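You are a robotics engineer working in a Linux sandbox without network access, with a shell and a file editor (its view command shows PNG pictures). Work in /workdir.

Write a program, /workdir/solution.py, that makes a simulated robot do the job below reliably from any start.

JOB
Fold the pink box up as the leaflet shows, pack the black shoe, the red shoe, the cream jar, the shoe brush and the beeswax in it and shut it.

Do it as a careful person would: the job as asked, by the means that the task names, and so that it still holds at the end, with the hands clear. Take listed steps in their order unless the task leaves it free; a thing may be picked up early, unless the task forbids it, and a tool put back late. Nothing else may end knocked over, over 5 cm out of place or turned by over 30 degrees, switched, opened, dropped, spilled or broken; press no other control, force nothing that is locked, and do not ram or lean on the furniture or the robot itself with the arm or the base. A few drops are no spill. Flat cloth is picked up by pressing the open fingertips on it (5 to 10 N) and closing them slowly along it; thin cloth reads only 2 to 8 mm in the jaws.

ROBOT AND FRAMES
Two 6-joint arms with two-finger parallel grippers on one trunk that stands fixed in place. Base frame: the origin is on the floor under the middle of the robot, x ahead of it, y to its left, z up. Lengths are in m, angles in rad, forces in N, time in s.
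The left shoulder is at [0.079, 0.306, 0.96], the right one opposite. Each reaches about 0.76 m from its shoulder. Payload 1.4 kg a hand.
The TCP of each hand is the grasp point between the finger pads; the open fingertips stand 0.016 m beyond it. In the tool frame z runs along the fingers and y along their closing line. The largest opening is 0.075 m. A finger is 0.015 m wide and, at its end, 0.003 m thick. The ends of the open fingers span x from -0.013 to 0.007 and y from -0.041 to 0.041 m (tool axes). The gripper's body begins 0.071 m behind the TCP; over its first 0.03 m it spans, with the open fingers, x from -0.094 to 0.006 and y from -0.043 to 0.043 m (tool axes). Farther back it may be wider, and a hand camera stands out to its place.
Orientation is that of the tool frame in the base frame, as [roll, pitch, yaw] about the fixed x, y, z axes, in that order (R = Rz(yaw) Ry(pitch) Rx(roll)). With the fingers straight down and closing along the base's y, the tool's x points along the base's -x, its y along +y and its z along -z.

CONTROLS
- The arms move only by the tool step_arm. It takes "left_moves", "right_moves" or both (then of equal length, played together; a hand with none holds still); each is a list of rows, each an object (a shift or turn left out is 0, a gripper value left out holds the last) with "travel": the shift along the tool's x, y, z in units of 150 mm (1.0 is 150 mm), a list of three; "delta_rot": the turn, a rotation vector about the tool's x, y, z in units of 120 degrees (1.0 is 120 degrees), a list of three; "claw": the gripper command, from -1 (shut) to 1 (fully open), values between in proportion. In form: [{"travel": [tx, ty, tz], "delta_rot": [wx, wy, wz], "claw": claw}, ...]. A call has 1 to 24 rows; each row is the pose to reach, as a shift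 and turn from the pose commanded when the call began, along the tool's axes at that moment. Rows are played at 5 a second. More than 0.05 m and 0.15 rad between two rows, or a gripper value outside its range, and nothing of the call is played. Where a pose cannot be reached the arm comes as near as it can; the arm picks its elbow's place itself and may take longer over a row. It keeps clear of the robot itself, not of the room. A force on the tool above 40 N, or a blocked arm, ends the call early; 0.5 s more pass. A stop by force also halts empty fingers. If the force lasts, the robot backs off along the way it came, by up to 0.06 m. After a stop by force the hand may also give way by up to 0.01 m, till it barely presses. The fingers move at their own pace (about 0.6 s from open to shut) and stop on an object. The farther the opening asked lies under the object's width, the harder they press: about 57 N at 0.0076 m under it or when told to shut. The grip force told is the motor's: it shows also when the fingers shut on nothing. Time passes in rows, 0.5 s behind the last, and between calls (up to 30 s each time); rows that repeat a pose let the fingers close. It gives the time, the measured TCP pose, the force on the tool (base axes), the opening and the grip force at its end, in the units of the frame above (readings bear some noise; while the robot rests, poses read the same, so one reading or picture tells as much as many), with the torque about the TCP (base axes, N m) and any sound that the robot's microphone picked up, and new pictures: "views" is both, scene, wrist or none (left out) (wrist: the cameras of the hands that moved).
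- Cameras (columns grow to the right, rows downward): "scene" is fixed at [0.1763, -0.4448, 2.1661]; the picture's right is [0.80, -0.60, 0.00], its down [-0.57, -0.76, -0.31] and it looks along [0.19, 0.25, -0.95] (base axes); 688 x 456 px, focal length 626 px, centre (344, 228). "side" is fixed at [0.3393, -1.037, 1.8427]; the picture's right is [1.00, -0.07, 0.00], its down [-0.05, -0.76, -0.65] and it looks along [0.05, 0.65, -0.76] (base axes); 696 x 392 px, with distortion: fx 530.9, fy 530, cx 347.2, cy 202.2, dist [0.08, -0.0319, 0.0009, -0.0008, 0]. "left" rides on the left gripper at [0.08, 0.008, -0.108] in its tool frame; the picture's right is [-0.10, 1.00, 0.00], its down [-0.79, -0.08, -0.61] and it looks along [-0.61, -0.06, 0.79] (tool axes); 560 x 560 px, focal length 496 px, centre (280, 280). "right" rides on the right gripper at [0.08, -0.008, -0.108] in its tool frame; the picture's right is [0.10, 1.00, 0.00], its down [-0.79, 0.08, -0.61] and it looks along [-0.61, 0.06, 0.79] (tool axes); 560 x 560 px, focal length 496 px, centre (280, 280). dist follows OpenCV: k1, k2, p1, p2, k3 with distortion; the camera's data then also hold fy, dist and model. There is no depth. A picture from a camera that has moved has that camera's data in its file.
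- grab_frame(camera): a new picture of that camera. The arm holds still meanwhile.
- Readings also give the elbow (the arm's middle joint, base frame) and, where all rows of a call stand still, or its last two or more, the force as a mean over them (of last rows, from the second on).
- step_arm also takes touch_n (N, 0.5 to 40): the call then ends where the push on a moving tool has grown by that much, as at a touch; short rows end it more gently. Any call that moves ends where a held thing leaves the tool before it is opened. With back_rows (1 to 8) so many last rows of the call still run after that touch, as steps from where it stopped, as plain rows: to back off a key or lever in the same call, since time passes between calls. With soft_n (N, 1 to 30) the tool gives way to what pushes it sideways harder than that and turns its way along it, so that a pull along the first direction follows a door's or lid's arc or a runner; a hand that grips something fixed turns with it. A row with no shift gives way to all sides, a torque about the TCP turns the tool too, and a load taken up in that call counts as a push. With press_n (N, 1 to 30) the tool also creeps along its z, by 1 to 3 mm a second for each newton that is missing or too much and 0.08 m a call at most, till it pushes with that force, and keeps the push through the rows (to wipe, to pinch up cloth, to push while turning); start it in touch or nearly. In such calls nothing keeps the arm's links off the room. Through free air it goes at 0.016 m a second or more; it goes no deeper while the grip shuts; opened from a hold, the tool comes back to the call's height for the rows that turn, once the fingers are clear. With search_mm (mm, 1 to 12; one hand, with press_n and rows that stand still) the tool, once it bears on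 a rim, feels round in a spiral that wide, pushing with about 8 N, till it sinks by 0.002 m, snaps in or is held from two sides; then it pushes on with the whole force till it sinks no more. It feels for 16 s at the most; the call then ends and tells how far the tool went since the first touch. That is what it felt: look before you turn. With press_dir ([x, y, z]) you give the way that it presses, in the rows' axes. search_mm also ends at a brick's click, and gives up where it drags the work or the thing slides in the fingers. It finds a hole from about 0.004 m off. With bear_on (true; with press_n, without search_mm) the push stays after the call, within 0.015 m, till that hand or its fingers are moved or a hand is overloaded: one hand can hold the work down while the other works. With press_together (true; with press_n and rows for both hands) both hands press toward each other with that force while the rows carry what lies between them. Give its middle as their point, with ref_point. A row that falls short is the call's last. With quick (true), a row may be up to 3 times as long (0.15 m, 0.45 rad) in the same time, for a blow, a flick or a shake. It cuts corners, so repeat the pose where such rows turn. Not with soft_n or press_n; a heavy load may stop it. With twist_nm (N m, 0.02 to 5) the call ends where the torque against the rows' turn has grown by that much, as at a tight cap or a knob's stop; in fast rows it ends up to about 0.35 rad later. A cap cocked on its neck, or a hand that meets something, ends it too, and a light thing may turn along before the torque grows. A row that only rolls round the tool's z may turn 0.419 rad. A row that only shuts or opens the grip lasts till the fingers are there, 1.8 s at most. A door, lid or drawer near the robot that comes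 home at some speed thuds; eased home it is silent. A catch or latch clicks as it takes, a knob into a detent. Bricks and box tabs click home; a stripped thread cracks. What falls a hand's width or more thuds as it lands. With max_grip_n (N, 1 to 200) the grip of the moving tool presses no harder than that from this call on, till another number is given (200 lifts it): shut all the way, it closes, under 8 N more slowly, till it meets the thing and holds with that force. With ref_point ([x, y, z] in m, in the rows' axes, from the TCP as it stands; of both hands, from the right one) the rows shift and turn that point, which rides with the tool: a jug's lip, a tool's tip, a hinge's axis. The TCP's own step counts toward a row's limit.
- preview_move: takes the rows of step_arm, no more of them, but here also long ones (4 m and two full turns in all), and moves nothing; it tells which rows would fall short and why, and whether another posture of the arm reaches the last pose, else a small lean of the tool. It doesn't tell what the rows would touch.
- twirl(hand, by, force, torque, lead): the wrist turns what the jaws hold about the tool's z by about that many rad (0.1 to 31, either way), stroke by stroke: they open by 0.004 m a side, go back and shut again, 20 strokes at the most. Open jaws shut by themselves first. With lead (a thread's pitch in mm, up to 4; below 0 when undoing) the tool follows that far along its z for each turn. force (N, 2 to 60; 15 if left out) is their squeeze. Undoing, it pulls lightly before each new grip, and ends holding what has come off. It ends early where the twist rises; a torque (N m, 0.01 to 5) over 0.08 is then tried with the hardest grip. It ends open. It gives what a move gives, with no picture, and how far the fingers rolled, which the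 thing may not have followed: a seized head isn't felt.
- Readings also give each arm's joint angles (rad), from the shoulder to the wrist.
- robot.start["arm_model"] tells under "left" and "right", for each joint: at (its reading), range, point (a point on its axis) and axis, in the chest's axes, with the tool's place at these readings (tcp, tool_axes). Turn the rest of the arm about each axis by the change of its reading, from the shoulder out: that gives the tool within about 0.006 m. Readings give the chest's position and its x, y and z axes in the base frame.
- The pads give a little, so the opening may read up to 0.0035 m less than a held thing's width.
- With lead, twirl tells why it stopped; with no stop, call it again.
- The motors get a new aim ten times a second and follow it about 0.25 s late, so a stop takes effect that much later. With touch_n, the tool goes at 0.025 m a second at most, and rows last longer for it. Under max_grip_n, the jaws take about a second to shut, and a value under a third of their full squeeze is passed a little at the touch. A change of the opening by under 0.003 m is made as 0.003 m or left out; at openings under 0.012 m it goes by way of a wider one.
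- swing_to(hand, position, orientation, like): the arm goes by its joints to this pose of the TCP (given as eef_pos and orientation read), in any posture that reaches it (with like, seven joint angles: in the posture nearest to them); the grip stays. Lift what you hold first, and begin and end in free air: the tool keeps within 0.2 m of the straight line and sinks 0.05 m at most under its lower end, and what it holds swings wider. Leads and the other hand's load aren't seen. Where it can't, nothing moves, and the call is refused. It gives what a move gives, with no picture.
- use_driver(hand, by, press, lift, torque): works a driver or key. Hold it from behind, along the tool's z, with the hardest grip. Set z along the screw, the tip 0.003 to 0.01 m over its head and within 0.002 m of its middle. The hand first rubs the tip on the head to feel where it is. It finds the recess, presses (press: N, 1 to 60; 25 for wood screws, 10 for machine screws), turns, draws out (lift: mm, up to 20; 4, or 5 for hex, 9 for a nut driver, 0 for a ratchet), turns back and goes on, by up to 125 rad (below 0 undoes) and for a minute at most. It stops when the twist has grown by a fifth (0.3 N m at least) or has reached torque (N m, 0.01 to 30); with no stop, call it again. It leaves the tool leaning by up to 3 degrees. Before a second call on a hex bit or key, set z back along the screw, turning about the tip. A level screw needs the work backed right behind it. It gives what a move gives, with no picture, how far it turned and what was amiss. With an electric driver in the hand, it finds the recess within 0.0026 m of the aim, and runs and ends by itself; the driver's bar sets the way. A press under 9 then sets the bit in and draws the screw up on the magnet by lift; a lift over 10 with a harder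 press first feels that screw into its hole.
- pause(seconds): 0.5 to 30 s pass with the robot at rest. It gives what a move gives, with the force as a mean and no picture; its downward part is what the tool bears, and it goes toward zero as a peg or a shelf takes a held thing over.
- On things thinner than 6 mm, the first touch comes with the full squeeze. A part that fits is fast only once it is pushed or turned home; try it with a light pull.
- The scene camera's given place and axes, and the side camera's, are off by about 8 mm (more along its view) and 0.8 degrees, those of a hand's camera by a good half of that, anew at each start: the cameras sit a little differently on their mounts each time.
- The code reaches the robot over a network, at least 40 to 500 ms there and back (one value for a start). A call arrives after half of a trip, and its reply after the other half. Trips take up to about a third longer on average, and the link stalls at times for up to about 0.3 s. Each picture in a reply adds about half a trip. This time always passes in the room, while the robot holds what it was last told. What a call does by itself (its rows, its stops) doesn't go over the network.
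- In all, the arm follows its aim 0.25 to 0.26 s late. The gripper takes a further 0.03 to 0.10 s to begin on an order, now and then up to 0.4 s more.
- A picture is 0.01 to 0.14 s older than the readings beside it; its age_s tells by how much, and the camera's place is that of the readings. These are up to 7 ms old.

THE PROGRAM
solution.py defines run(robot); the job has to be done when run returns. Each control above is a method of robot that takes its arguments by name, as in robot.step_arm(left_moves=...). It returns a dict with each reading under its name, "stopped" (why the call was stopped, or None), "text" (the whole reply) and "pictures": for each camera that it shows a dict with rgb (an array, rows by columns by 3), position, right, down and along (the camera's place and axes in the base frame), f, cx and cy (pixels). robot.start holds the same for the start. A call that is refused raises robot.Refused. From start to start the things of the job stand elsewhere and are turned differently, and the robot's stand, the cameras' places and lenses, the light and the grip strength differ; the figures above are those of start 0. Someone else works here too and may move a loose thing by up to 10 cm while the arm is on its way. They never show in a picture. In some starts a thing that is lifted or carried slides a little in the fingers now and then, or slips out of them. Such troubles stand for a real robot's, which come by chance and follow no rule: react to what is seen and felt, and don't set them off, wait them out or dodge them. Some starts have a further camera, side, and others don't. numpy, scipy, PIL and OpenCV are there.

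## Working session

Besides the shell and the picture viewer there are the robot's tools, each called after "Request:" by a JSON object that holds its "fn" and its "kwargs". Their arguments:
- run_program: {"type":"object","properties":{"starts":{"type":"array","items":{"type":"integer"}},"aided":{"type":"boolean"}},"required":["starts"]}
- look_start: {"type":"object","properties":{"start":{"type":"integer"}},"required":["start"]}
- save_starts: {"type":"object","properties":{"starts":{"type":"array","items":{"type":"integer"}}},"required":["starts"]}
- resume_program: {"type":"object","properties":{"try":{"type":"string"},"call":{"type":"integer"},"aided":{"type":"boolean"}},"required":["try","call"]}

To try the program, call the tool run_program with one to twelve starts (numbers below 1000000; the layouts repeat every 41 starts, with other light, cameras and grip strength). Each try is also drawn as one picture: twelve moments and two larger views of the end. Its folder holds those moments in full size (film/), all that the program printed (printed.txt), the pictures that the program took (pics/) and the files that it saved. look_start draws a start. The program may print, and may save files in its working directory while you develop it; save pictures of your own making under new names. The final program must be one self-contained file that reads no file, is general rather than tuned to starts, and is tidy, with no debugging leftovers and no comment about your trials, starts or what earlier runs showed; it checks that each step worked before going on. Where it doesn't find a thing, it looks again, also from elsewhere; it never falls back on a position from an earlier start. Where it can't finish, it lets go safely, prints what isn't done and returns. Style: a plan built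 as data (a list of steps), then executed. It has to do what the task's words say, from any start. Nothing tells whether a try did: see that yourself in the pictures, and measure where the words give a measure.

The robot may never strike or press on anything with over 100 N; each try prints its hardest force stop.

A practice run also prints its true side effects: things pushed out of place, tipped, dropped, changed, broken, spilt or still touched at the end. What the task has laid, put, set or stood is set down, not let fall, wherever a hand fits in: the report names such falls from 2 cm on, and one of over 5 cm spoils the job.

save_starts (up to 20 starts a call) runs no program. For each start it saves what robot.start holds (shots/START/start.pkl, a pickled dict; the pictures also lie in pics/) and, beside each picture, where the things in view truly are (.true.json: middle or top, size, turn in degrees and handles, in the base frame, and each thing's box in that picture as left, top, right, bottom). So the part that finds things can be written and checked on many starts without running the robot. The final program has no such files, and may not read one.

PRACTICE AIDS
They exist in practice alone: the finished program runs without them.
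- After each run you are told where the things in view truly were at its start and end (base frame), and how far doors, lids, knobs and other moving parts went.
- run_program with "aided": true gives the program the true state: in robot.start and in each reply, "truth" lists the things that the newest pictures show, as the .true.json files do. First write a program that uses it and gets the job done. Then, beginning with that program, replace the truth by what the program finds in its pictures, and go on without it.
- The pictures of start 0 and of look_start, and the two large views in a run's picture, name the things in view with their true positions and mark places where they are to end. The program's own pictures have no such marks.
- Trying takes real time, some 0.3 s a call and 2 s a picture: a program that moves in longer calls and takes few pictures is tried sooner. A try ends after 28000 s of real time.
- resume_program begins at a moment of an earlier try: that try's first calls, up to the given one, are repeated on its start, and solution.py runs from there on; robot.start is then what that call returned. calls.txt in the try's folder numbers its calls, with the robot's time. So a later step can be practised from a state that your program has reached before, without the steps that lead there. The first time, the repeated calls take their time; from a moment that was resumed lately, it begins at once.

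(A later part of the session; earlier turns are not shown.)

```bash
cd /workdir; sed -i 's/np.where((tips\[..., 2\] < TABLE + 12)/np.where((tips[..., 2] < TABLE + 3.5)/' src/f_plan.py; export OMP_NUM_THREADS=1 OPENBLAS_NUM_THREADS=1; (timeout 560 python3 dryrun.py $(seq 0 2 40) > /tmp/d0 &  timeout 560 python3 dryrun.py $(seq 1 2 40) > /tmp/d1; wait); sort -n /tmp/d0 /tmp/d1 | sed 's/The box is folded, packed and shut./OK/' | cut -c1-200
```

```text
0 OK | calls 445 cpu 10 legs 6 aside 5 setbacks 0 long 0 scores 21 17 20 22 19 17 18 16 16 18 17 15 19 21 16 15 12 18 7 17
1 OK | calls 440 cpu 10 legs 8 aside 0 setbacks 0 long 0 scores 17 20 22 21 19 13 19 22 17 22 17 15 19 21 16 15 14 11 18
2 OK | calls 430 cpu 9 legs 7 aside 2 setbacks 0 long 0 scores 19 22 19 17 19 22 19 18 18 22 17 15 19 20 21 15 14 13 18
3 OK | calls 444 cpu 10 legs 6 aside 11 setbacks 0 long 0 scores 22 22 18 18 17 19 22 16 17 22 17 15 19 22 19 13 12 13 12 15 17
4 OK | calls 467 cpu 13 legs 9 aside 3 setbacks 0 long 0 scores 17 20 22 21 19 13 19 18 17 22 17 15 16 20 18 16 14 15 18
5 OK | calls 451 cpu 12 legs 9 aside 3 setbacks 0 long 0 scores 19 22 19 17 19 22 19 18 18 22 17 15 19 20 21 16 15 13 18
6 Not done: pack the things; shut the lid | calls 400 cpu 16 legs 8 aside 1 setbacks 10 long 0 scores 20 17 21 22 18 14 18 22 16 16 17 15 19 18 16 16 15
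7 OK | calls 441 cpu 11 legs 8 aside 4 setbacks 0 long 0 scores 19 22 19 17 19 22 19 18 18 22 17 15 19 21 16 12 18 16 13 18
8 OK | calls 464 cpu 79 legs 11 aside 3 setbacks 0 long 0 scores 21 18 21 22 22 18 17 22 18 22 17 15 19 22 18 15 12 11 18
9 Not done: fold up the sides; fold the four ears in; fold the | calls 18 cpu 39 legs 12 aside 0 setbacks 12 long 0 scores
10 OK | calls 445 cpu 9 legs 8 aside 7 setbacks 0 long 0 scores 19 22 19 17 19 22 19 18 18 22 17 15 19 22 21 16 13 12 14 18
11 OK | calls 451 cpu 11 legs 8 aside 6 setbacks 0 long 0 scores 21 21 18 18 17 18 22 16 16 18 17 15 19 22 19 16 12 18 15 16
12 OK | calls 425 cpu 9 legs 8 aside 1 setbacks 0 long 0 scores 19 22 21 18 19 22 19 18 18 22 17 15 16 22 17 16 18 9 21
13 OK | calls 413 cpu 9 legs 7 aside 1 setbacks 0 long 0 scores 22 22 18 18 19 19 22 18 18 22 17 15 19 22 19 18 16 15 18
14 OK | calls 407 cpu 8 legs 6 aside 0 setbacks 0 long 0 scores 19 22 19 17 19 22 17 18 18 22 17 15 19 22 20 16 13 9 18
15 OK | calls 438 cpu 11 legs 9 aside 2 setbacks 0 long 0 scores 22 22 20 18 13 18 22 19 18 19 17 15 19 22 17 16 14 15 18
16 OK | calls 427 cpu 9 legs 8 aside 1 setbacks 0 long 0 scores 22 22 18 18 18 19 22 17 18 22 17 15 19 22 21 15 14 15 18
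17 OK | calls 458 cpu 10 legs 8 aside 2 setbacks 0 long 0 scores 17 20 22 21 19 13 19 18 17 22 17 15 19 19 21 16 14 13 18
18 OK | calls 444 cpu 9 legs 7 aside 6 setbacks 0 long 0 scores 13 22 18 18 16 22 17 18 18 22 17 15 19 22 18 20 13 12 21 18
19 Not done: pack the things; shut the lid | calls 377 cpu 28 legs 8 aside 2 setbacks 10 long 0 scores 21 21 16 22 22 21 20 20 13 22 17 15 19 20 21 15 13
20 OK | calls 439 cpu 10 legs 8 aside 2 setbacks 0 long 0 scores 20 22 16 22 22 21 17 22 18 22 17 15 19 19 18 20 15 13 18
21 Not done: pack the things; shut the lid | calls 408 cpu 11 legs 10 aside 2 setbacks 9 long 0 scores 17 20 22 21 19 13 19 18 17 22 17 15 16 22 18 18 17
22 OK | calls 453 cpu 15 legs 9 aside 1 setbacks 0 long 0 scores 22 19 21 16 14 19 22 16 16 18 17 15 16 17 22 16 16 13 18
23 OK | calls 458 cpu 10 legs 6 aside 15 setbacks 0 long 0 scores 22 20 18 18 19 19 19 22 16 18 17 15 19 22 21 12 13 12 18 12 16 17
24 OK | calls 413 cpu 9 legs 5 aside 1 setbacks 0 long 0 scores 22 20 18 18 19 13 19 19 13 19 17 15 19 22 19 18 16 13 18
25 Not done: pack the things; shut the lid | calls 365 cpu 10 legs 6 aside 1 setbacks 9 long 0 scores 21 21 17 17 17 17 22 19 16 22 17 15 19 20 21 16 14
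26 OK | calls 413 cpu 9 legs 5 aside 1 setbacks 0 long 0 scores 20 21 15 22 22 21 17 22 18 22 17 15 19 19 19 15 14 13 18
27 OK | calls 418 cpu 9 legs 7 aside 1 setbacks 0 long 0 scores 19 22 19 17 19 22 19 18 18 22 17 15 19 22 21 16 14 13 18
28 OK | calls 449 cpu 10 legs 8 aside 3 setbacks 0 long 0 scores 22 22 18 18 19 19 22 16 17 22 17 15 19 22 21 14 13 18 18
29 OK | calls 432 cpu 9 legs 7 aside 1 setbacks 0 long 0 scores 21 17 20 22 19 17 18 17 16 18 17 15 19 21 16 16 14 13 17
30 OK | calls 418 cpu 10 legs 7 aside 1 setbacks 0 long 0 scores 21 22 17 21 16 22 17 19 18 22 17 15 19 22 21 16 14 13 18
31 OK | calls 455 cpu 12 legs 9 aside 5 setbacks 0 long 0 scores 21 22 20 18 19 22 20 17 18 22 17 15 16 20 15 15 12 11 18
32 OK | calls 433 cpu 10 legs 8 aside 2 setbacks 0 long 0 scores 19 20 21 19 22 22 19 17 18 22 17 15 19 21 16 16 13 11 18
33 OK | calls 431 cpu 10 legs 7 aside 2 setbacks 0 long 0 scores 18 17 17 20 22 19 20 16 18 22 17 15 19 22 21 18 16 13 18
34 OK | calls 446 cpu 9 legs 10 aside 2 setbacks 0 long 0 scores 20 21 21 18 22 16 18 19 18 22 17 15 19 22 18 16 15 13 16
35 OK | calls 413 cpu 9 legs 7 aside 0 setbacks 0 long 0 scores 19 22 19 17 19 19 22 16 17 22 17 13 16 20 22 16 13 8 18
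36 OK | calls 413 cpu 14 legs 6 aside 1 setbacks 0 long 0 scores 22 22 18 18 22 19 22 14 18 22 17 15 19 22 21 18 16 13 18
37 Not done: pack the things; shut the lid | calls 406 cpu 10 legs 8 aside 3 setbacks 9 long 0 scores 17 20 22 21 19 13 19 18 17 22 17 15 19 21 18 16 15
38 OK | calls 433 cpu 7 legs 6 aside 4 setbacks 0 long 0 scores 21 17 20 22 19 17 18 17 17 16 17 15 19 22 16 16 12 18 10 17
39 OK | calls 427 cpu 8 legs 8 aside 1 setbacks 0 long 0 scores 19 22 19 17 19 22 19 18 18 22 17 15 19 22 20 18 15 15 18
40 OK | calls 434 cpu 8 legs 8 aside 1 setbacks 0 long 0 scores 22 21 21 18 17 16 22 16 16 18 17 15 19 20 21 15 13 11 17
```

```bash
cd /workdir && ls && cat mk.sh && wc -l src/*.py dev.py
```

```text
__pycache__
dev.py
dry.py
dryrun.py
fit1.py
fit2.py
lib0.py
lib1.py
lib2.py
log.pkl
maps.py
mk.sh
mont.py
off1.py
off2.py
off3.py
off4.py
off5.py
old
pics
runs
scan1.py
scan2.py
shots
solution.py
src
start0
t0.py
t1.py
t2.py
t3.py
tab.py
top.py
v
vdev.py
x1.py
x2.py
x3.py
x4.py
x5.py
y1.py
y10.py
y11.py
y2.py
y3.py
y4.py
y5.py
y6.py
y7.py
y8.py
y9.py
#!/bin/bash
# ./mk.sh X.py [checkpoint.pkl]
cd /workdir; cat src/*.py dev.py $(echo $1 | tr , " ") > solution.py
if [ -n "$2" ]; then echo "DEV.resume = '$(base64 -w0 $2)'" >> solution.py; python3 -c "import pickle;print('call',pickle.load(open('$2','rb'))['calls'])"; fi
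python3 -m py_compile solution.py
   249 src/a_geom.py
    93 src/b_box.py
   198 src/c_arm.py
   285 src/d_see.py
   122 src/d_things.py
   167 src/e_start.py
   180 src/f_plan.py
   394 src/g_fold.py
   176 src/h_pack.py
   136 src/i_move.py
   105 src/j_shut.py
   179 src/k_run.py
    68 dev.py
  2352 total
```

```bash
cd /workdir && cat src/a_geom.py src/b_box.py src/c_arm.py
```

```text
"""Fold the pink box from its flat blank, pack five things into it and shut it.

Lengths are in mm and poses are 4x4 matrices. Angles are in degrees, but for joint angles (rad).
The geometry works on whole arrays of poses at once.
"""
import contextlib
import copy
import functools
import itertools
import re

import cv2
import numpy as np
from scipy.ndimage import map_coordinates, maximum_filter1d
from scipy.spatial import cKDTree
from scipy.spatial.transform import Rotation

HANDS = ("left", "right")
OTHER = {"left": "right", "right": "left"}
SIDE = {"left": 1, "right": -1}
TABLE = 740.0
ENDS = ("left", "right")
NOTHING = np.zeros((0, 3))
THINGS = {"black shoe": (112, 45, 30), "red shoe": (112, 45, 30), "cream jar": (44, 44, 30),
          "shoe brush": (85, 26, 26), "beeswax": (50, 30, 22)}


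class Stuck(Exception):
    """A step cannot be finished."""


# ---------------------------------------------------------------- poses

def sin(degrees):
    return np.sin(np.radians(degrees))


def cos(degrees):
    return np.cos(np.radians(degrees))


def bearing(x, y):
    return np.degrees(np.arctan2(y, x))


def wrap(degrees, period=360.0):
    return (degrees + period / 2) % period - period / 2


def length(vectors):
    return np.linalg.norm(vectors, axis=-1)


def unit(vectors):
    return vectors / (length(vectors)[..., None] + 1e-12)


def shift(x=0.0, y=0.0, z=0.0):
    pose = np.zeros(np.broadcast(x, y, z).shape + (1, 1)) + np.eye(4)
    pose[..., 0, 3], pose[..., 1, 3], pose[..., 2, 3] = x, y, z
    return pose


def _about(i, j, degrees):
    pose = np.zeros(np.shape(degrees) + (1, 1)) + np.eye(4)
    pose[..., i, i] = pose[..., j, j] = cos(degrees)
    pose[..., j, i] = sin(degrees)
    pose[..., i, j] = -pose[..., j, i]
    return pose


def rx(degrees):
    return _about(1, 2, degrees)


def ry(degrees):
    return _about(2, 0, degrees)


def rz(degrees):
    return _about(0, 1, degrees)


def pose_of(axes, position=(0, 0, 0)):
    pose = shift(*position)
    pose[:3, :3] = axes
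    return pose


def nudge(six):
    """The pose of a shift (mm) and a rotation vector (degrees)."""
    return pose_of(cv2.Rodrigues(np.radians(six[3:6]))[0], six[:3])


def inverse(pose):
    result = pose.copy()
    result[..., :3, :3] = pose[..., :3, :3].swapaxes(-1, -2)
    result[..., :3, 3:] = -result[..., :3, :3] @ pose[..., :3, 3:]
    return result


def apply(pose, points):
    offset = pose[..., :3, 3]
    return np.asarray(points, float) @ pose[..., :3, :3].swapaxes(-1, -2) + (offset if np.ndim(points) == 1 else offset[..., None, :])


def turn_of(pose):
    return Rotation.from_matrix(pose[:3, :3]).as_rotvec(degrees=True)


def blend(a, b, share):
    step = inverse(a) @ b
    return a @ nudge(np.r_[step[:3, 3], turn_of(step)] * share)


def box_at(x, y, yaw):
    return shift(x, y, TABLE) @ rz(yaw)


def place_of(pose):
    return np.array([*pose[:2, 3], bearing(*pose[:2, 0])])


def apart(this, that, period=360):
    """How far two things on the table are from each other, in mm and in degrees."""
    step = place_of(this) - place_of(that)
    return np.array([length(step[:2]), abs(wrap(step[2], period))])


def grid(*axes):
    return np.array(list(itertools.product(*axes)), float)


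# ---------------------------------------------------------------- kinematics

DOWN = ry(180)                      # fingers straight down, closing along y
TIP = 16.0                          # the fingertips' place along the tool's z
OPEN = 75.0
UPPER_ARM, FOREARM, FOREARM_DROP, WRIST = 264.0, 245.0, 60.0, 74.0
LOWER_ARM, ELBOW_ZERO = np.hypot(FOREARM, FOREARM_DROP), 90 - bearing(FOREARM, FOREARM_DROP)
FOOT = {hand: shift(60, 300 * SIDE[hand], 960) for hand in HANDS}
LINK_STEPS = (shift(), shift(20), shift(z=UPPER_ARM), shift(FOREARM, 0, FOREARM_DROP), shift(WRIST), shift())
FLANGE = ry(90) @ shift(44.0, 0, 166.4)
AXES = (2, 1, 1, 1, 2, 0)
LOW = np.array([-2.58, -1.536, -1.536, -1.536, -1.536, -2.059])
HIGH = np.array([2.58, 2.059, 1.483, 1.536, 1.536, 2.059])
STIFFNESS = np.array([80e3, 80e3, 80e3, 10e3, 10e3, 10e3])      # N mm / rad
FLEX = np.array([0.5, 0.5, 1.0, 15.0, 15.0, 15.0]) * 1e-6       # rad / N mm, unseen by the motors
LOAD_FLEX = 0.4 * FLEX
FRICTION = np.array([0.004, 0.0045, 0.004, 0.005, 0.005, 0.005])  # rad by which a joint trails
LINK_WEIGHTS = ((1, (0, 0, 132), 12.8), (2, (122, 0, 30), 9.8), (3, (0, 0, 0), 4.4),
                (4, (0, 0, 0), 3.9), (6, (-30, 0, -100), 7.4))


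def links(hand, q):
    """The frames of the six joints and of the tool."""
    frames, frame = [], FOOT[hand]
    for step, axis, angle in zip(LINK_STEPS, AXES, np.moveaxis(np.degrees(q), -1, 0)):
        frame = frame @ step @ (rx, ry, rz)[axis](angle)
        frames.append(frame)
    return frames + [frame @ FLANGE]


def forward(hand, q):
    return links(hand, q)[6]


def solve(hand, pose):
    """The joint angles for a tool pose."""
    wrist = inverse(FOOT[hand]) @ pose @ inverse(FLANGE)
    x, y, z = np.moveaxis(wrist[..., :3, 3], -1, 0)
    swivel = bearing(x, y)
    axes = rz(-swivel) @ wrist
    pitch, yaw = bearing(axes[..., 0, 0], -axes[..., 2, 0]), np.degrees(np.arcsin(np.clip(axes[..., 1, 0], -1, 1)))
    rest = rz(-yaw) @ ry(-pitch) @ axes
    out, up = np.hypot(x, y) - 20 - WRIST * cos(pitch), z + WRIST * sin(pitch)
    bend = np.degrees(np.arccos(np.clip((out ** 2 + up ** 2 - UPPER_ARM ** 2 - LOWER_ARM ** 2) / (2 * UPPER_ARM * LOWER_ARM), -1, 1)))
    shoulder, elbow = bearing(up, out) - bearing(UPPER_ARM + LOWER_ARM * cos(bend), LOWER_ARM * sin(bend)), bend - ELBOW_ZERO
    return np.radians(np.stack([swivel, shoulder, elbow, wrap(pitch - shoulder - elbow), yaw,
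                                bearing(rest[..., 1, 1], rest[..., 2, 1])], -1))


def slack(q):
    """How far joint angles lie inside the arm's limits, in mm or in hundredths of a radian; below 0 is out of reach."""
    bend = np.maximum(np.degrees(q[..., 2]) + ELBOW_ZERO, 0)
    span = np.hypot(UPPER_ARM + LOWER_ARM * cos(bend), LOWER_ARM * sin(bend))
    return np.minimum(100 * np.minimum(q - LOW, HIGH - q).min(-1), UPPER_ARM + LOWER_ARM - 4 - span)


def torques(frames, point, force):
    """The joint torques with which the arm exerts a force at a point."""
    origins = np.stack([frame[..., :3, 3] for frame in frames[:6]], -2)
    axes = np.stack([frame[..., :3, axis] for frame, axis in zip(frames, AXES)], -2)
    return (np.cross(point[..., None, :] - origins, np.asarray(force)[..., None, :]) * axes).sum(-1)


def sag(frames):
    """How far the links bend beyond the motors under their own weight."""
    return FLEX * sum(torques(frames, apply(frames[link], centre), (0, 0, -weight)) * (np.arange(6) <= link)
                      for link, centre, weight in LINK_WEIGHTS)


# The arm as balls (centre and radius), link by link. The jaws' balls are counted from the pad.
JAW_BALLS = np.array([(7, 1, 9, 0), (-15, 19, -19, 0), (-65, 32, -50, 0), (16, 9, -53, 2)])
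LINK_BALLS = {6: np.array([(-93, 50, -69, 1), (-93, -50, -69, 1), (-59, 50, -92, 0), (-59, -50, -92, 0), (-12, 48, -81, 0),
                           (-12, -48, -81, 0), (-103, 0, -84, 2), (-28, 0, -133, 26), (-40, 0, -165, 28), (-54, 0, -153, 30),
                           (10, 0, -118, 0), (47, 0, -128, 2), (87, 0, -125, 9)]),
              4: np.array([(-4, 0, -16, 33)]),
              3: np.array([(10, 0, 0, 52), (78, 0, 60, 37), (57, 0, 59, 36), (-5, 29, 7, 26), (-5, -29, 7, 26), (72, 0, 38, 34)]),
              2: np.array([(212, 0, 52, 43), (175, 0, 53, 36), (143, 0, 75, 41), (100, 0, 59, 33), (25, 0, 68, 80), (-4, 0, 2, 62)])}
RADII = np.concatenate([JAW_BALLS, JAW_BALLS, *LINK_BALLS.values()])[:, 3].astype(np.float32)
BEHIND_HAND = slice(2 * len(JAW_BALLS) + len(LINK_BALLS[6]), None)
BEAM = np.array([(-100, -430, 782), (166, 430, 870)])           # it carries the arms


def balls(frames, gap):
    jaw = JAW_BALLS[:, :3] + np.multiply.outer(gap, [(0, 0.5, 0)])
    return np.concatenate([apply(frames[6], jaw), apply(frames[6], jaw * (1, -1, 1))]
                          + [apply(frames[link], group[:, :3]) for link, group in LINK_BALLS.items()], -2).astype(np.float32)


def beam_distance(points):
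    return length(np.maximum(np.maximum(BEAM[0] - points, points - BEAM[1]), 0))


# The hand more finely: a finger's far edge and thickness along the tool's z, and the blocks behind the fingers.
FINGER_Z, FINGER_EDGE, FINGER_BACK = (-40, -31, -12, TIP), (-94, -45, -27, -6.3), (24, 15.4, 7.5, 2.7)
BLOCKS = np.array([((-94, -45, -90), (7, 45, -62)), ((-76, -32, -200), (-12, 32, -85)), ((0, -20, -138), (98, 20, -104))])


def hand_clearance(tool, gap, points):
    """How far the hand is from the nearest of the points."""
    if not len(points):
        return np.full(np.shape(gap), np.inf)
    x, y, z = np.moveaxis(apply(inverse(tool), points).astype(np.float32), -1, 0)
    aside = abs(y) - np.asarray(gap)[..., None] / 2
    parts = [(0.75 * (np.interp(z, FINGER_Z, FINGER_EDGE) - x), x - 6.6, -aside, aside - np.interp(z, FINGER_Z, FINGER_BACK), z - TIP, -70 - z)]
    parts += [(low[0] - x, x - high[0], abs(y) - high[1], low[2] - z, z - high[2]) for low, high in BLOCKS.astype(np.float32)]
    return np.min([functools.reduce(np.maximum, sides).min(-1) for sides in parts], 0)


def hand_bottom(tool, gap):
    """The height of the hand's lowest point, its fingers aside."""
    up = tool[..., 2, :3]
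    knuckles = np.minimum(-94 * up[..., 0], 6.6 * up[..., 0]) - abs(up[..., 1]) * (gap / 2 + 24) - 40 * up[..., 2]
    blocks = (BLOCKS * up[..., None, None, :]).min(-2).sum(-1).min(-1)
    return tool[..., 2, 3] + np.minimum(knuckles, blocks)


# ---------------------------------------------------------------- the blank

CARD = 3.0


def _mirrored(half):
    return half + [(-x, y) for x, y in reversed(half)]


def _panels():
    """name: (parent, a point of the crease, bearing away from the crease, outline), all in the flat blank."""
    panels = {
        "base": (None, None, None, _mirrored([(121.5, -70.7), (121.5, 67.4)])),
        "front wall": ("base", (0, -70.7), -90, _mirrored([(121.7, -111.8), (121.7, -70.7)])),
        "wall top": ("front wall", (0, -111.8), -90, _mirrored([(119, -118.4), (119, -111.8)])),
        "inner wall": ("wall top", (0, -118.4), -90, _mirrored([(116.1, -158.3), (119, -118.4)])),
        "back wall": ("base", (0, 67.4), 90, _mirrored([(121.7, 67.4), (121.7, 108.5)])),
        "lid": ("back wall", (0, 108.5), 90, _mirrored([(117.4, 108.5), (117.4, 236.6)])),
        "lid flap": ("lid", (0, 236.6), 90, _mirrored([(111.9, 236.6), (100.7, 269.1)])),
    }
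    for end, sign in (("left", -1), ("right", 1)):
        outward = 90 - 90 * sign
        for name, parent, crease, away, outline in (
                ("side", "base", (121.5, -1.8), outward, [(121.5, -67.4), (162.6, -67.4), (162.6, 63.8), (121.5, 63.8)]),
                ("front ear", end + " side", (142.8, -67.4), -90,
                 [(124.7, -121.2), (150.9, -121.2), (160.9, -101), (160.9, -67.4), (124.7, -67.4)]),
                ("back ear", end + " side", (142.8, 63.8), 90,
                 [(124.7, 63.8), (160.9, 63.8), (160.9, 92), (150.9, 112.2), (124.7, 112.2)]),
                ("wing", "lid", (117.4, 183.0), outward,
                 [(117.4, 114.3), (124.5, 116), (131, 120.7), (138.5, 129.2), (150.3, 149.4), (150.3, 216.9), (117.4, 229.7)]),
                ("tab", "inner wall", None, None, [(50.6, -161.2), (82.5, -161.2), (84.5, -158.3), (48.6, -158.3)])):
            panels[f"{end} {name}"] = (parent, crease and (sign * crease[0], crease[1]), away,
                                       [(sign * x, y) for x, y in outline[::sign]])
    return panels


PANELS = _panels()
HINGES = [name for name, panel in PANELS.items() if panel[1]]
CREASE = {name: shift(*PANELS[name][1], CARD / 2) @ rz(PANELS[name][2]) for name in HINGES}
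UNCREASE = {name: inverse(frame) for name, frame in CREASE.items()}


def _rim(outline, spacing=4.0):
    """Points along a counter-clockwise outline at mid thickness, and the outline's direction there."""
    points, directions = [], []
    for a, b in zip(outline, outline[1:] + outline[:1]):
        a, b = np.array([*a, CARD / 2]), np.array([*b, CARD / 2])
        count = int(length(b - a) // spacing)
        points += [a + (b - a) * (i + 0.5) / count for i in range(count)]
        directions += [unit(b - a)] * count
    return np.array(points), np.array(directions)


RIMS = {name: _rim(panel[3]) for name, panel in PANELS.items()}
SLABS = {name: np.array([(x, y, z) for x, y in panel[3] for z in (0, CARD)]) for name, panel in PANELS.items()}
FACES = {name: rim[0][::2] for name, rim in RIMS.items()}
FACES["lid"] = np.r_[FACES["lid"], grid(range(-102, 103, 17), range(124, 222, 16), [CARD / 2])]


def unfold(box, angles):
    """The pose that carries each panel from the flat blank to its place."""
    poses = {}
    for name, (parent, crease, _, _) in PANELS.items():
        poses[name] = poses[parent] if parent else box
        if crease:
            poses[name] = poses[name] @ CREASE[name] @ ry(-angles[name]) @ UNCREASE[name]
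    return poses


def crease_frame(angles, name):
    return unfold(np.eye(4), angles)[PANELS[name][0]] @ CREASE[name]


def family(*names):
    """Panels with all that hangs on them."""
    children = [child for child, panel in PANELS.items() if panel[0] in names]
    return [*names, *family(*children)] if names else []


def surface(angles, without=(), lowest=12.0):
    """Points on the panels that stand off the table, in the box's frame."""
    parts = [apply(pose, FACES[name]) for name, pose in unfold(np.eye(4), angles).items() if name not in without]
    points = np.concatenate(parts)
    return points[points[:, 2] > lowest]


def thing_points(name):
    long, wide, high = THINGS[name]
    points = grid(np.linspace(-long / 2, long / 2, long // 9), np.linspace(-wide / 2, wide / 2, wide // 9), (2, high / 2, high))
    return points[length(points[:, :2]) < long / 2 + 2] if long == wide else points



# ---------------------------------------------------------------- arms

class Pose:
    """Where the tool is to be: its true pose, the jaws' opening and the force it exerts at a point of the tool."""

    def __init__(self, tool, gap=None, force=(0, 0, 0), at=(0, 0, TIP)):
        self.tool, self.gap = tool, gap
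        self.force, self.at = np.array(force, float), np.array(at, float)

    def toward(self, other, share):
        gap = None if other.gap is None else self.gap + (other.gap - self.gap) * share
        at = other.at if other.force.any() else self.at
        return Pose(blend(self.tool, other.tool, share), gap, self.force + (other.force - self.force) * share, at)

    def moved(self, frame):
        return Pose(frame @ self.tool, self.gap, self.force @ frame[:3, :3].T, self.at)

    def point(self, tool=None):
        return apply(self.tool if tool is None else tool, self.at[..., None, :])[..., 0, :]

    def __getitem__(self, index):
        return Pose(self.tool[index], self.gap[index], self.force[index], self.at[index])


def stack(poses):
    """Many poses as one that holds arrays."""
    return Pose(*(np.array([getattr(pose, name) for pose in poses], float) for name in ("tool", "gap", "force", "at")))


class Arm:
    """One arm, steered in true poses: its calibration, give under load and friction are made up for."""

    def __init__(self, cell, hand):
        self.cell, self.hand, self.calibrated, self.load = cell, hand, False, None
        self.goal = Pose(np.eye(4), self.gap())
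        self.resume()

    def reading(self, name):
        return self.cell.readings[f"{self.hand}_{name}"]

    def read_pose(self):
        return pose_of(Rotation.from_euler("xyz", self.reading("orientation")).as_matrix(),
                       np.array(self.reading("eef_pos")) * 1000)

    def joints(self):
        return solve(self.hand, self.read_pose())

    def gap(self):
        return self.reading("finger_gap") * 1000

    def force(self):
        return np.array(self.reading("ft_force"))

    def bent_joints(self):
        """The joint angles with the links' bend under their weight and under the force asked for."""
        q = self.joints()
        frames = links(self.hand, q)
        return q + sag(frames) - LOAD_FLEX * torques(frames, self.goal.point(frames[6]), self.goal.force)

    def tool(self):
        world = self.cell.world
        return world.stand(self.hand) @ forward(self.hand, self.bent_joints() + world.offsets(self.hand))

    def push(self):
        """The force that the tool exerts, from how far its joints give way."""
        q = self.joints()
        frames = links(self.hand, q)
        give = (torques(frames, self.goal.point(frames[6]), np.eye(3)) / STIFFNESS).T
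        return np.linalg.lstsq(give, self.command - self.trail - self.trim - q, rcond=None)[0]

    def plan(self, pose):
        """The readings to expect at a pose, the command that gives them, and the margin to the arm's limits."""
        q = solve(self.hand, inverse(self.cell.world.stand(self.hand)) @ pose.tool)
        frames = links(self.hand, q)
        load = torques(frames, pose.point(frames[6]), pose.force)
        expected = q - self.cell.world.offsets(self.hand) - sag(frames) + LOAD_FLEX * load
        command = expected + load / STIFFNESS
        return expected, command, np.minimum(slack(q), slack(command))

    def swing(self, pose):
        """Go by the joints to a pose in free air."""
        expected, command, margin = self.plan(pose)
        if margin < 0:
            raise Stuck(f"the {self.hand} arm cannot reach its place")
        target, sign = forward(self.hand, command), -SIDE[self.hand]
        like = [sign * command[0], command[1], 0.0, command[2] + np.pi / 2, command[3],
                np.pi / 2 - sign * command[4], sign * command[5]]
        self.cell.call("swing_to", hand=self.hand, position=(target[:3, 3] / 1000).tolist(),
                       orientation=Rotation.from_matrix(target[:3, :3]).as_euler("xyz").tolist(),
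                       like=[float(angle) for angle in like])
        self.goal = Pose(pose.tool, self.goal.gap)
        self.command, self.aim = command, command
        self.trail, self.trim = np.zeros(6), np.zeros(6)
        if pose.gap is not None and abs(pose.gap - self.goal.gap) > 0.5:
            self.move(pose)

    def row_count(self, before, after, step, turn):
        """How many rows the way between two poses takes."""
        _, commands, margins = self.plan(stack([before, after]))
        if margins[1] < 0:
            raise Stuck(f"the {self.hand} arm cannot reach its place")
        way = inverse(forward(self.hand, commands[0])) @ forward(self.hand, commands[1])
        return int(max(length(way[:3, 3]) / step, length(turn_of(way)) / turn)) + 1

    def encode(self, rows):
        """The rows of one call of step_arm; each joint is led by as much as its friction holds it back."""
        origin, moves = inverse(forward(self.hand, self.command)), []
        for pose, aim in zip(rows, self.plan(stack(rows))[1]):
            self.trail = np.clip(self.trail + 2 * (aim - self.aim), -FRICTION, FRICTION)
            self.goal, self.aim = pose, aim
            self.command = np.clip(aim + self.trail + self.trim, LOW + 0.003, HIGH - 0.003)
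            way = origin @ forward(self.hand, self.command)
            moves.append({"travel": (way[:3, 3] / 150).tolist(), "delta_rot": (turn_of(way) / 120).tolist(),
                          "claw": float(np.clip(2 * pose.gap / OPEN - 1, -1, 1))})
        return moves

    def move(self, *poses, **options):
        self.cell.move({self: poses}, **options)

    def settle(self, within=0.8):
        """Trim the command in free air till the fingertips stand where they should."""
        for _ in range(4):
            miss = inverse(self.goal.tool) @ self.tool()
            if np.linalg.norm(apply(miss, (0, 0, TIP)) - (0, 0, TIP)) < within and np.linalg.norm(turn_of(miss)) < 0.5:
                return
            error = self.plan(self.goal)[0] - self.joints()
            self.trail = np.clip(self.trail + 4 * error, -FRICTION, FRICTION)
            self.trim = np.clip(self.trim + 0.7 * error, -0.012, 0.012)
            self.move(self.goal)

    def resume(self):
        """Take the arm's measured place as its command, after a call that ended short."""
        self.goal = Pose(np.eye(4), self.goal.gap)
        self.goal.tool = self.tool()
        self.command, self.aim = self.joints(), self.joints()
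        self.trail, self.trim = np.zeros(6), np.zeros(6)


class Cell:
    """The robot, its latest readings and what is known of its surroundings."""

    def __init__(self, robot):
        self.robot, self.readings = robot, robot.start
        self.world = World()
        self.near_edge, self.left_edge = 0.0, 1000.0
        self.fixtures, self.things, self.packed, self.put_aside = NOTHING, {}, {}, set()
        self.clicks, self.station, self.setbacks = 0, self.world.box(), []
        self.arms = {hand: Arm(self, hand) for hand in HANDS}

    def inside_table(self, points):
        return np.minimum(points[..., 0] - self.near_edge, self.left_edge - points[..., 1])

    def contents(self):
        """Points on the packed things, in the box's frame."""
        return np.concatenate([NOTHING] + [apply(pose, thing_points(name)) for name, pose in self.packed.items()])

    def loose_points(self, without=None):
        return np.concatenate([NOTHING] + [apply(pose, thing_points(name)) for name, pose in self.things.items() if name != without])

    def obstacles(self, without=None):
        """Points on all that stands on the table."""
        box = apply(self.world.box(), np.r_[surface(self.world.angles()), self.contents()])
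        return np.r_[self.fixtures, box, self.loose_points(without)]

    def call(self, name, **arguments):
        reply = getattr(self.robot, name)(**arguments)
        if "left_eef_pos" in reply:
            self.readings = reply
        self.clicks += sum(line.count("click") for line in reply["text"].splitlines() if line.startswith("heard"))
        return reply

    def move(self, ways, step=25.0, turn=6.0, holding=False, **options):
        """Move one arm, or both in step, through poses. A slip from the jaws is a fault only while holding."""
        rows = {arm: [arm.goal] for arm in ways}
        for poses in zip(*ways.values()):
            ends = {arm: Pose(pose.tool, rows[arm][-1].gap if pose.gap is None else pose.gap, pose.force, pose.at)
                    for arm, pose in zip(ways, poses)}
            count = max(arm.row_count(rows[arm][-1], end, step, turn) for arm, end in ends.items())
            for arm, end in ends.items():
                rows[arm] += [rows[arm][-1].toward(end, (i + 1) / count) for i in range(count)]
        count = len(next(iter(rows.values())))
        for first in range(1, count, 24):
            kept = {arm: arm.goal for arm in self.arms.values()}
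            reply = self.call("step_arm", **{f"{arm.hand}_moves": arm.encode(way[first:first + 24]) for arm, way in rows.items()}, **options)
            if reply["stopped"] or "out of reach" in reply["text"]:
                for arm in self.arms.values():
                    arm.resume()
                row = re.search(r"stopped in row (\d+)", reply["text"])
                if holding or not row or "left the tool" not in (reply["stopped"] or ""):
                    raise Stuck(f"a move was cut short ({reply['stopped'] or 'out of reach'})")
                rest = first + int(row[1]) - 1
                return self.move({arm: rows.get(arm, [goal] * count)[rest:] for arm, goal in kept.items()}, step, turn, **options)

    def look(self, camera):
        picture = self.call("grab_frame", camera=camera)["pictures"][camera]
        return View(camera, picture, self.arms.get(camera))
```

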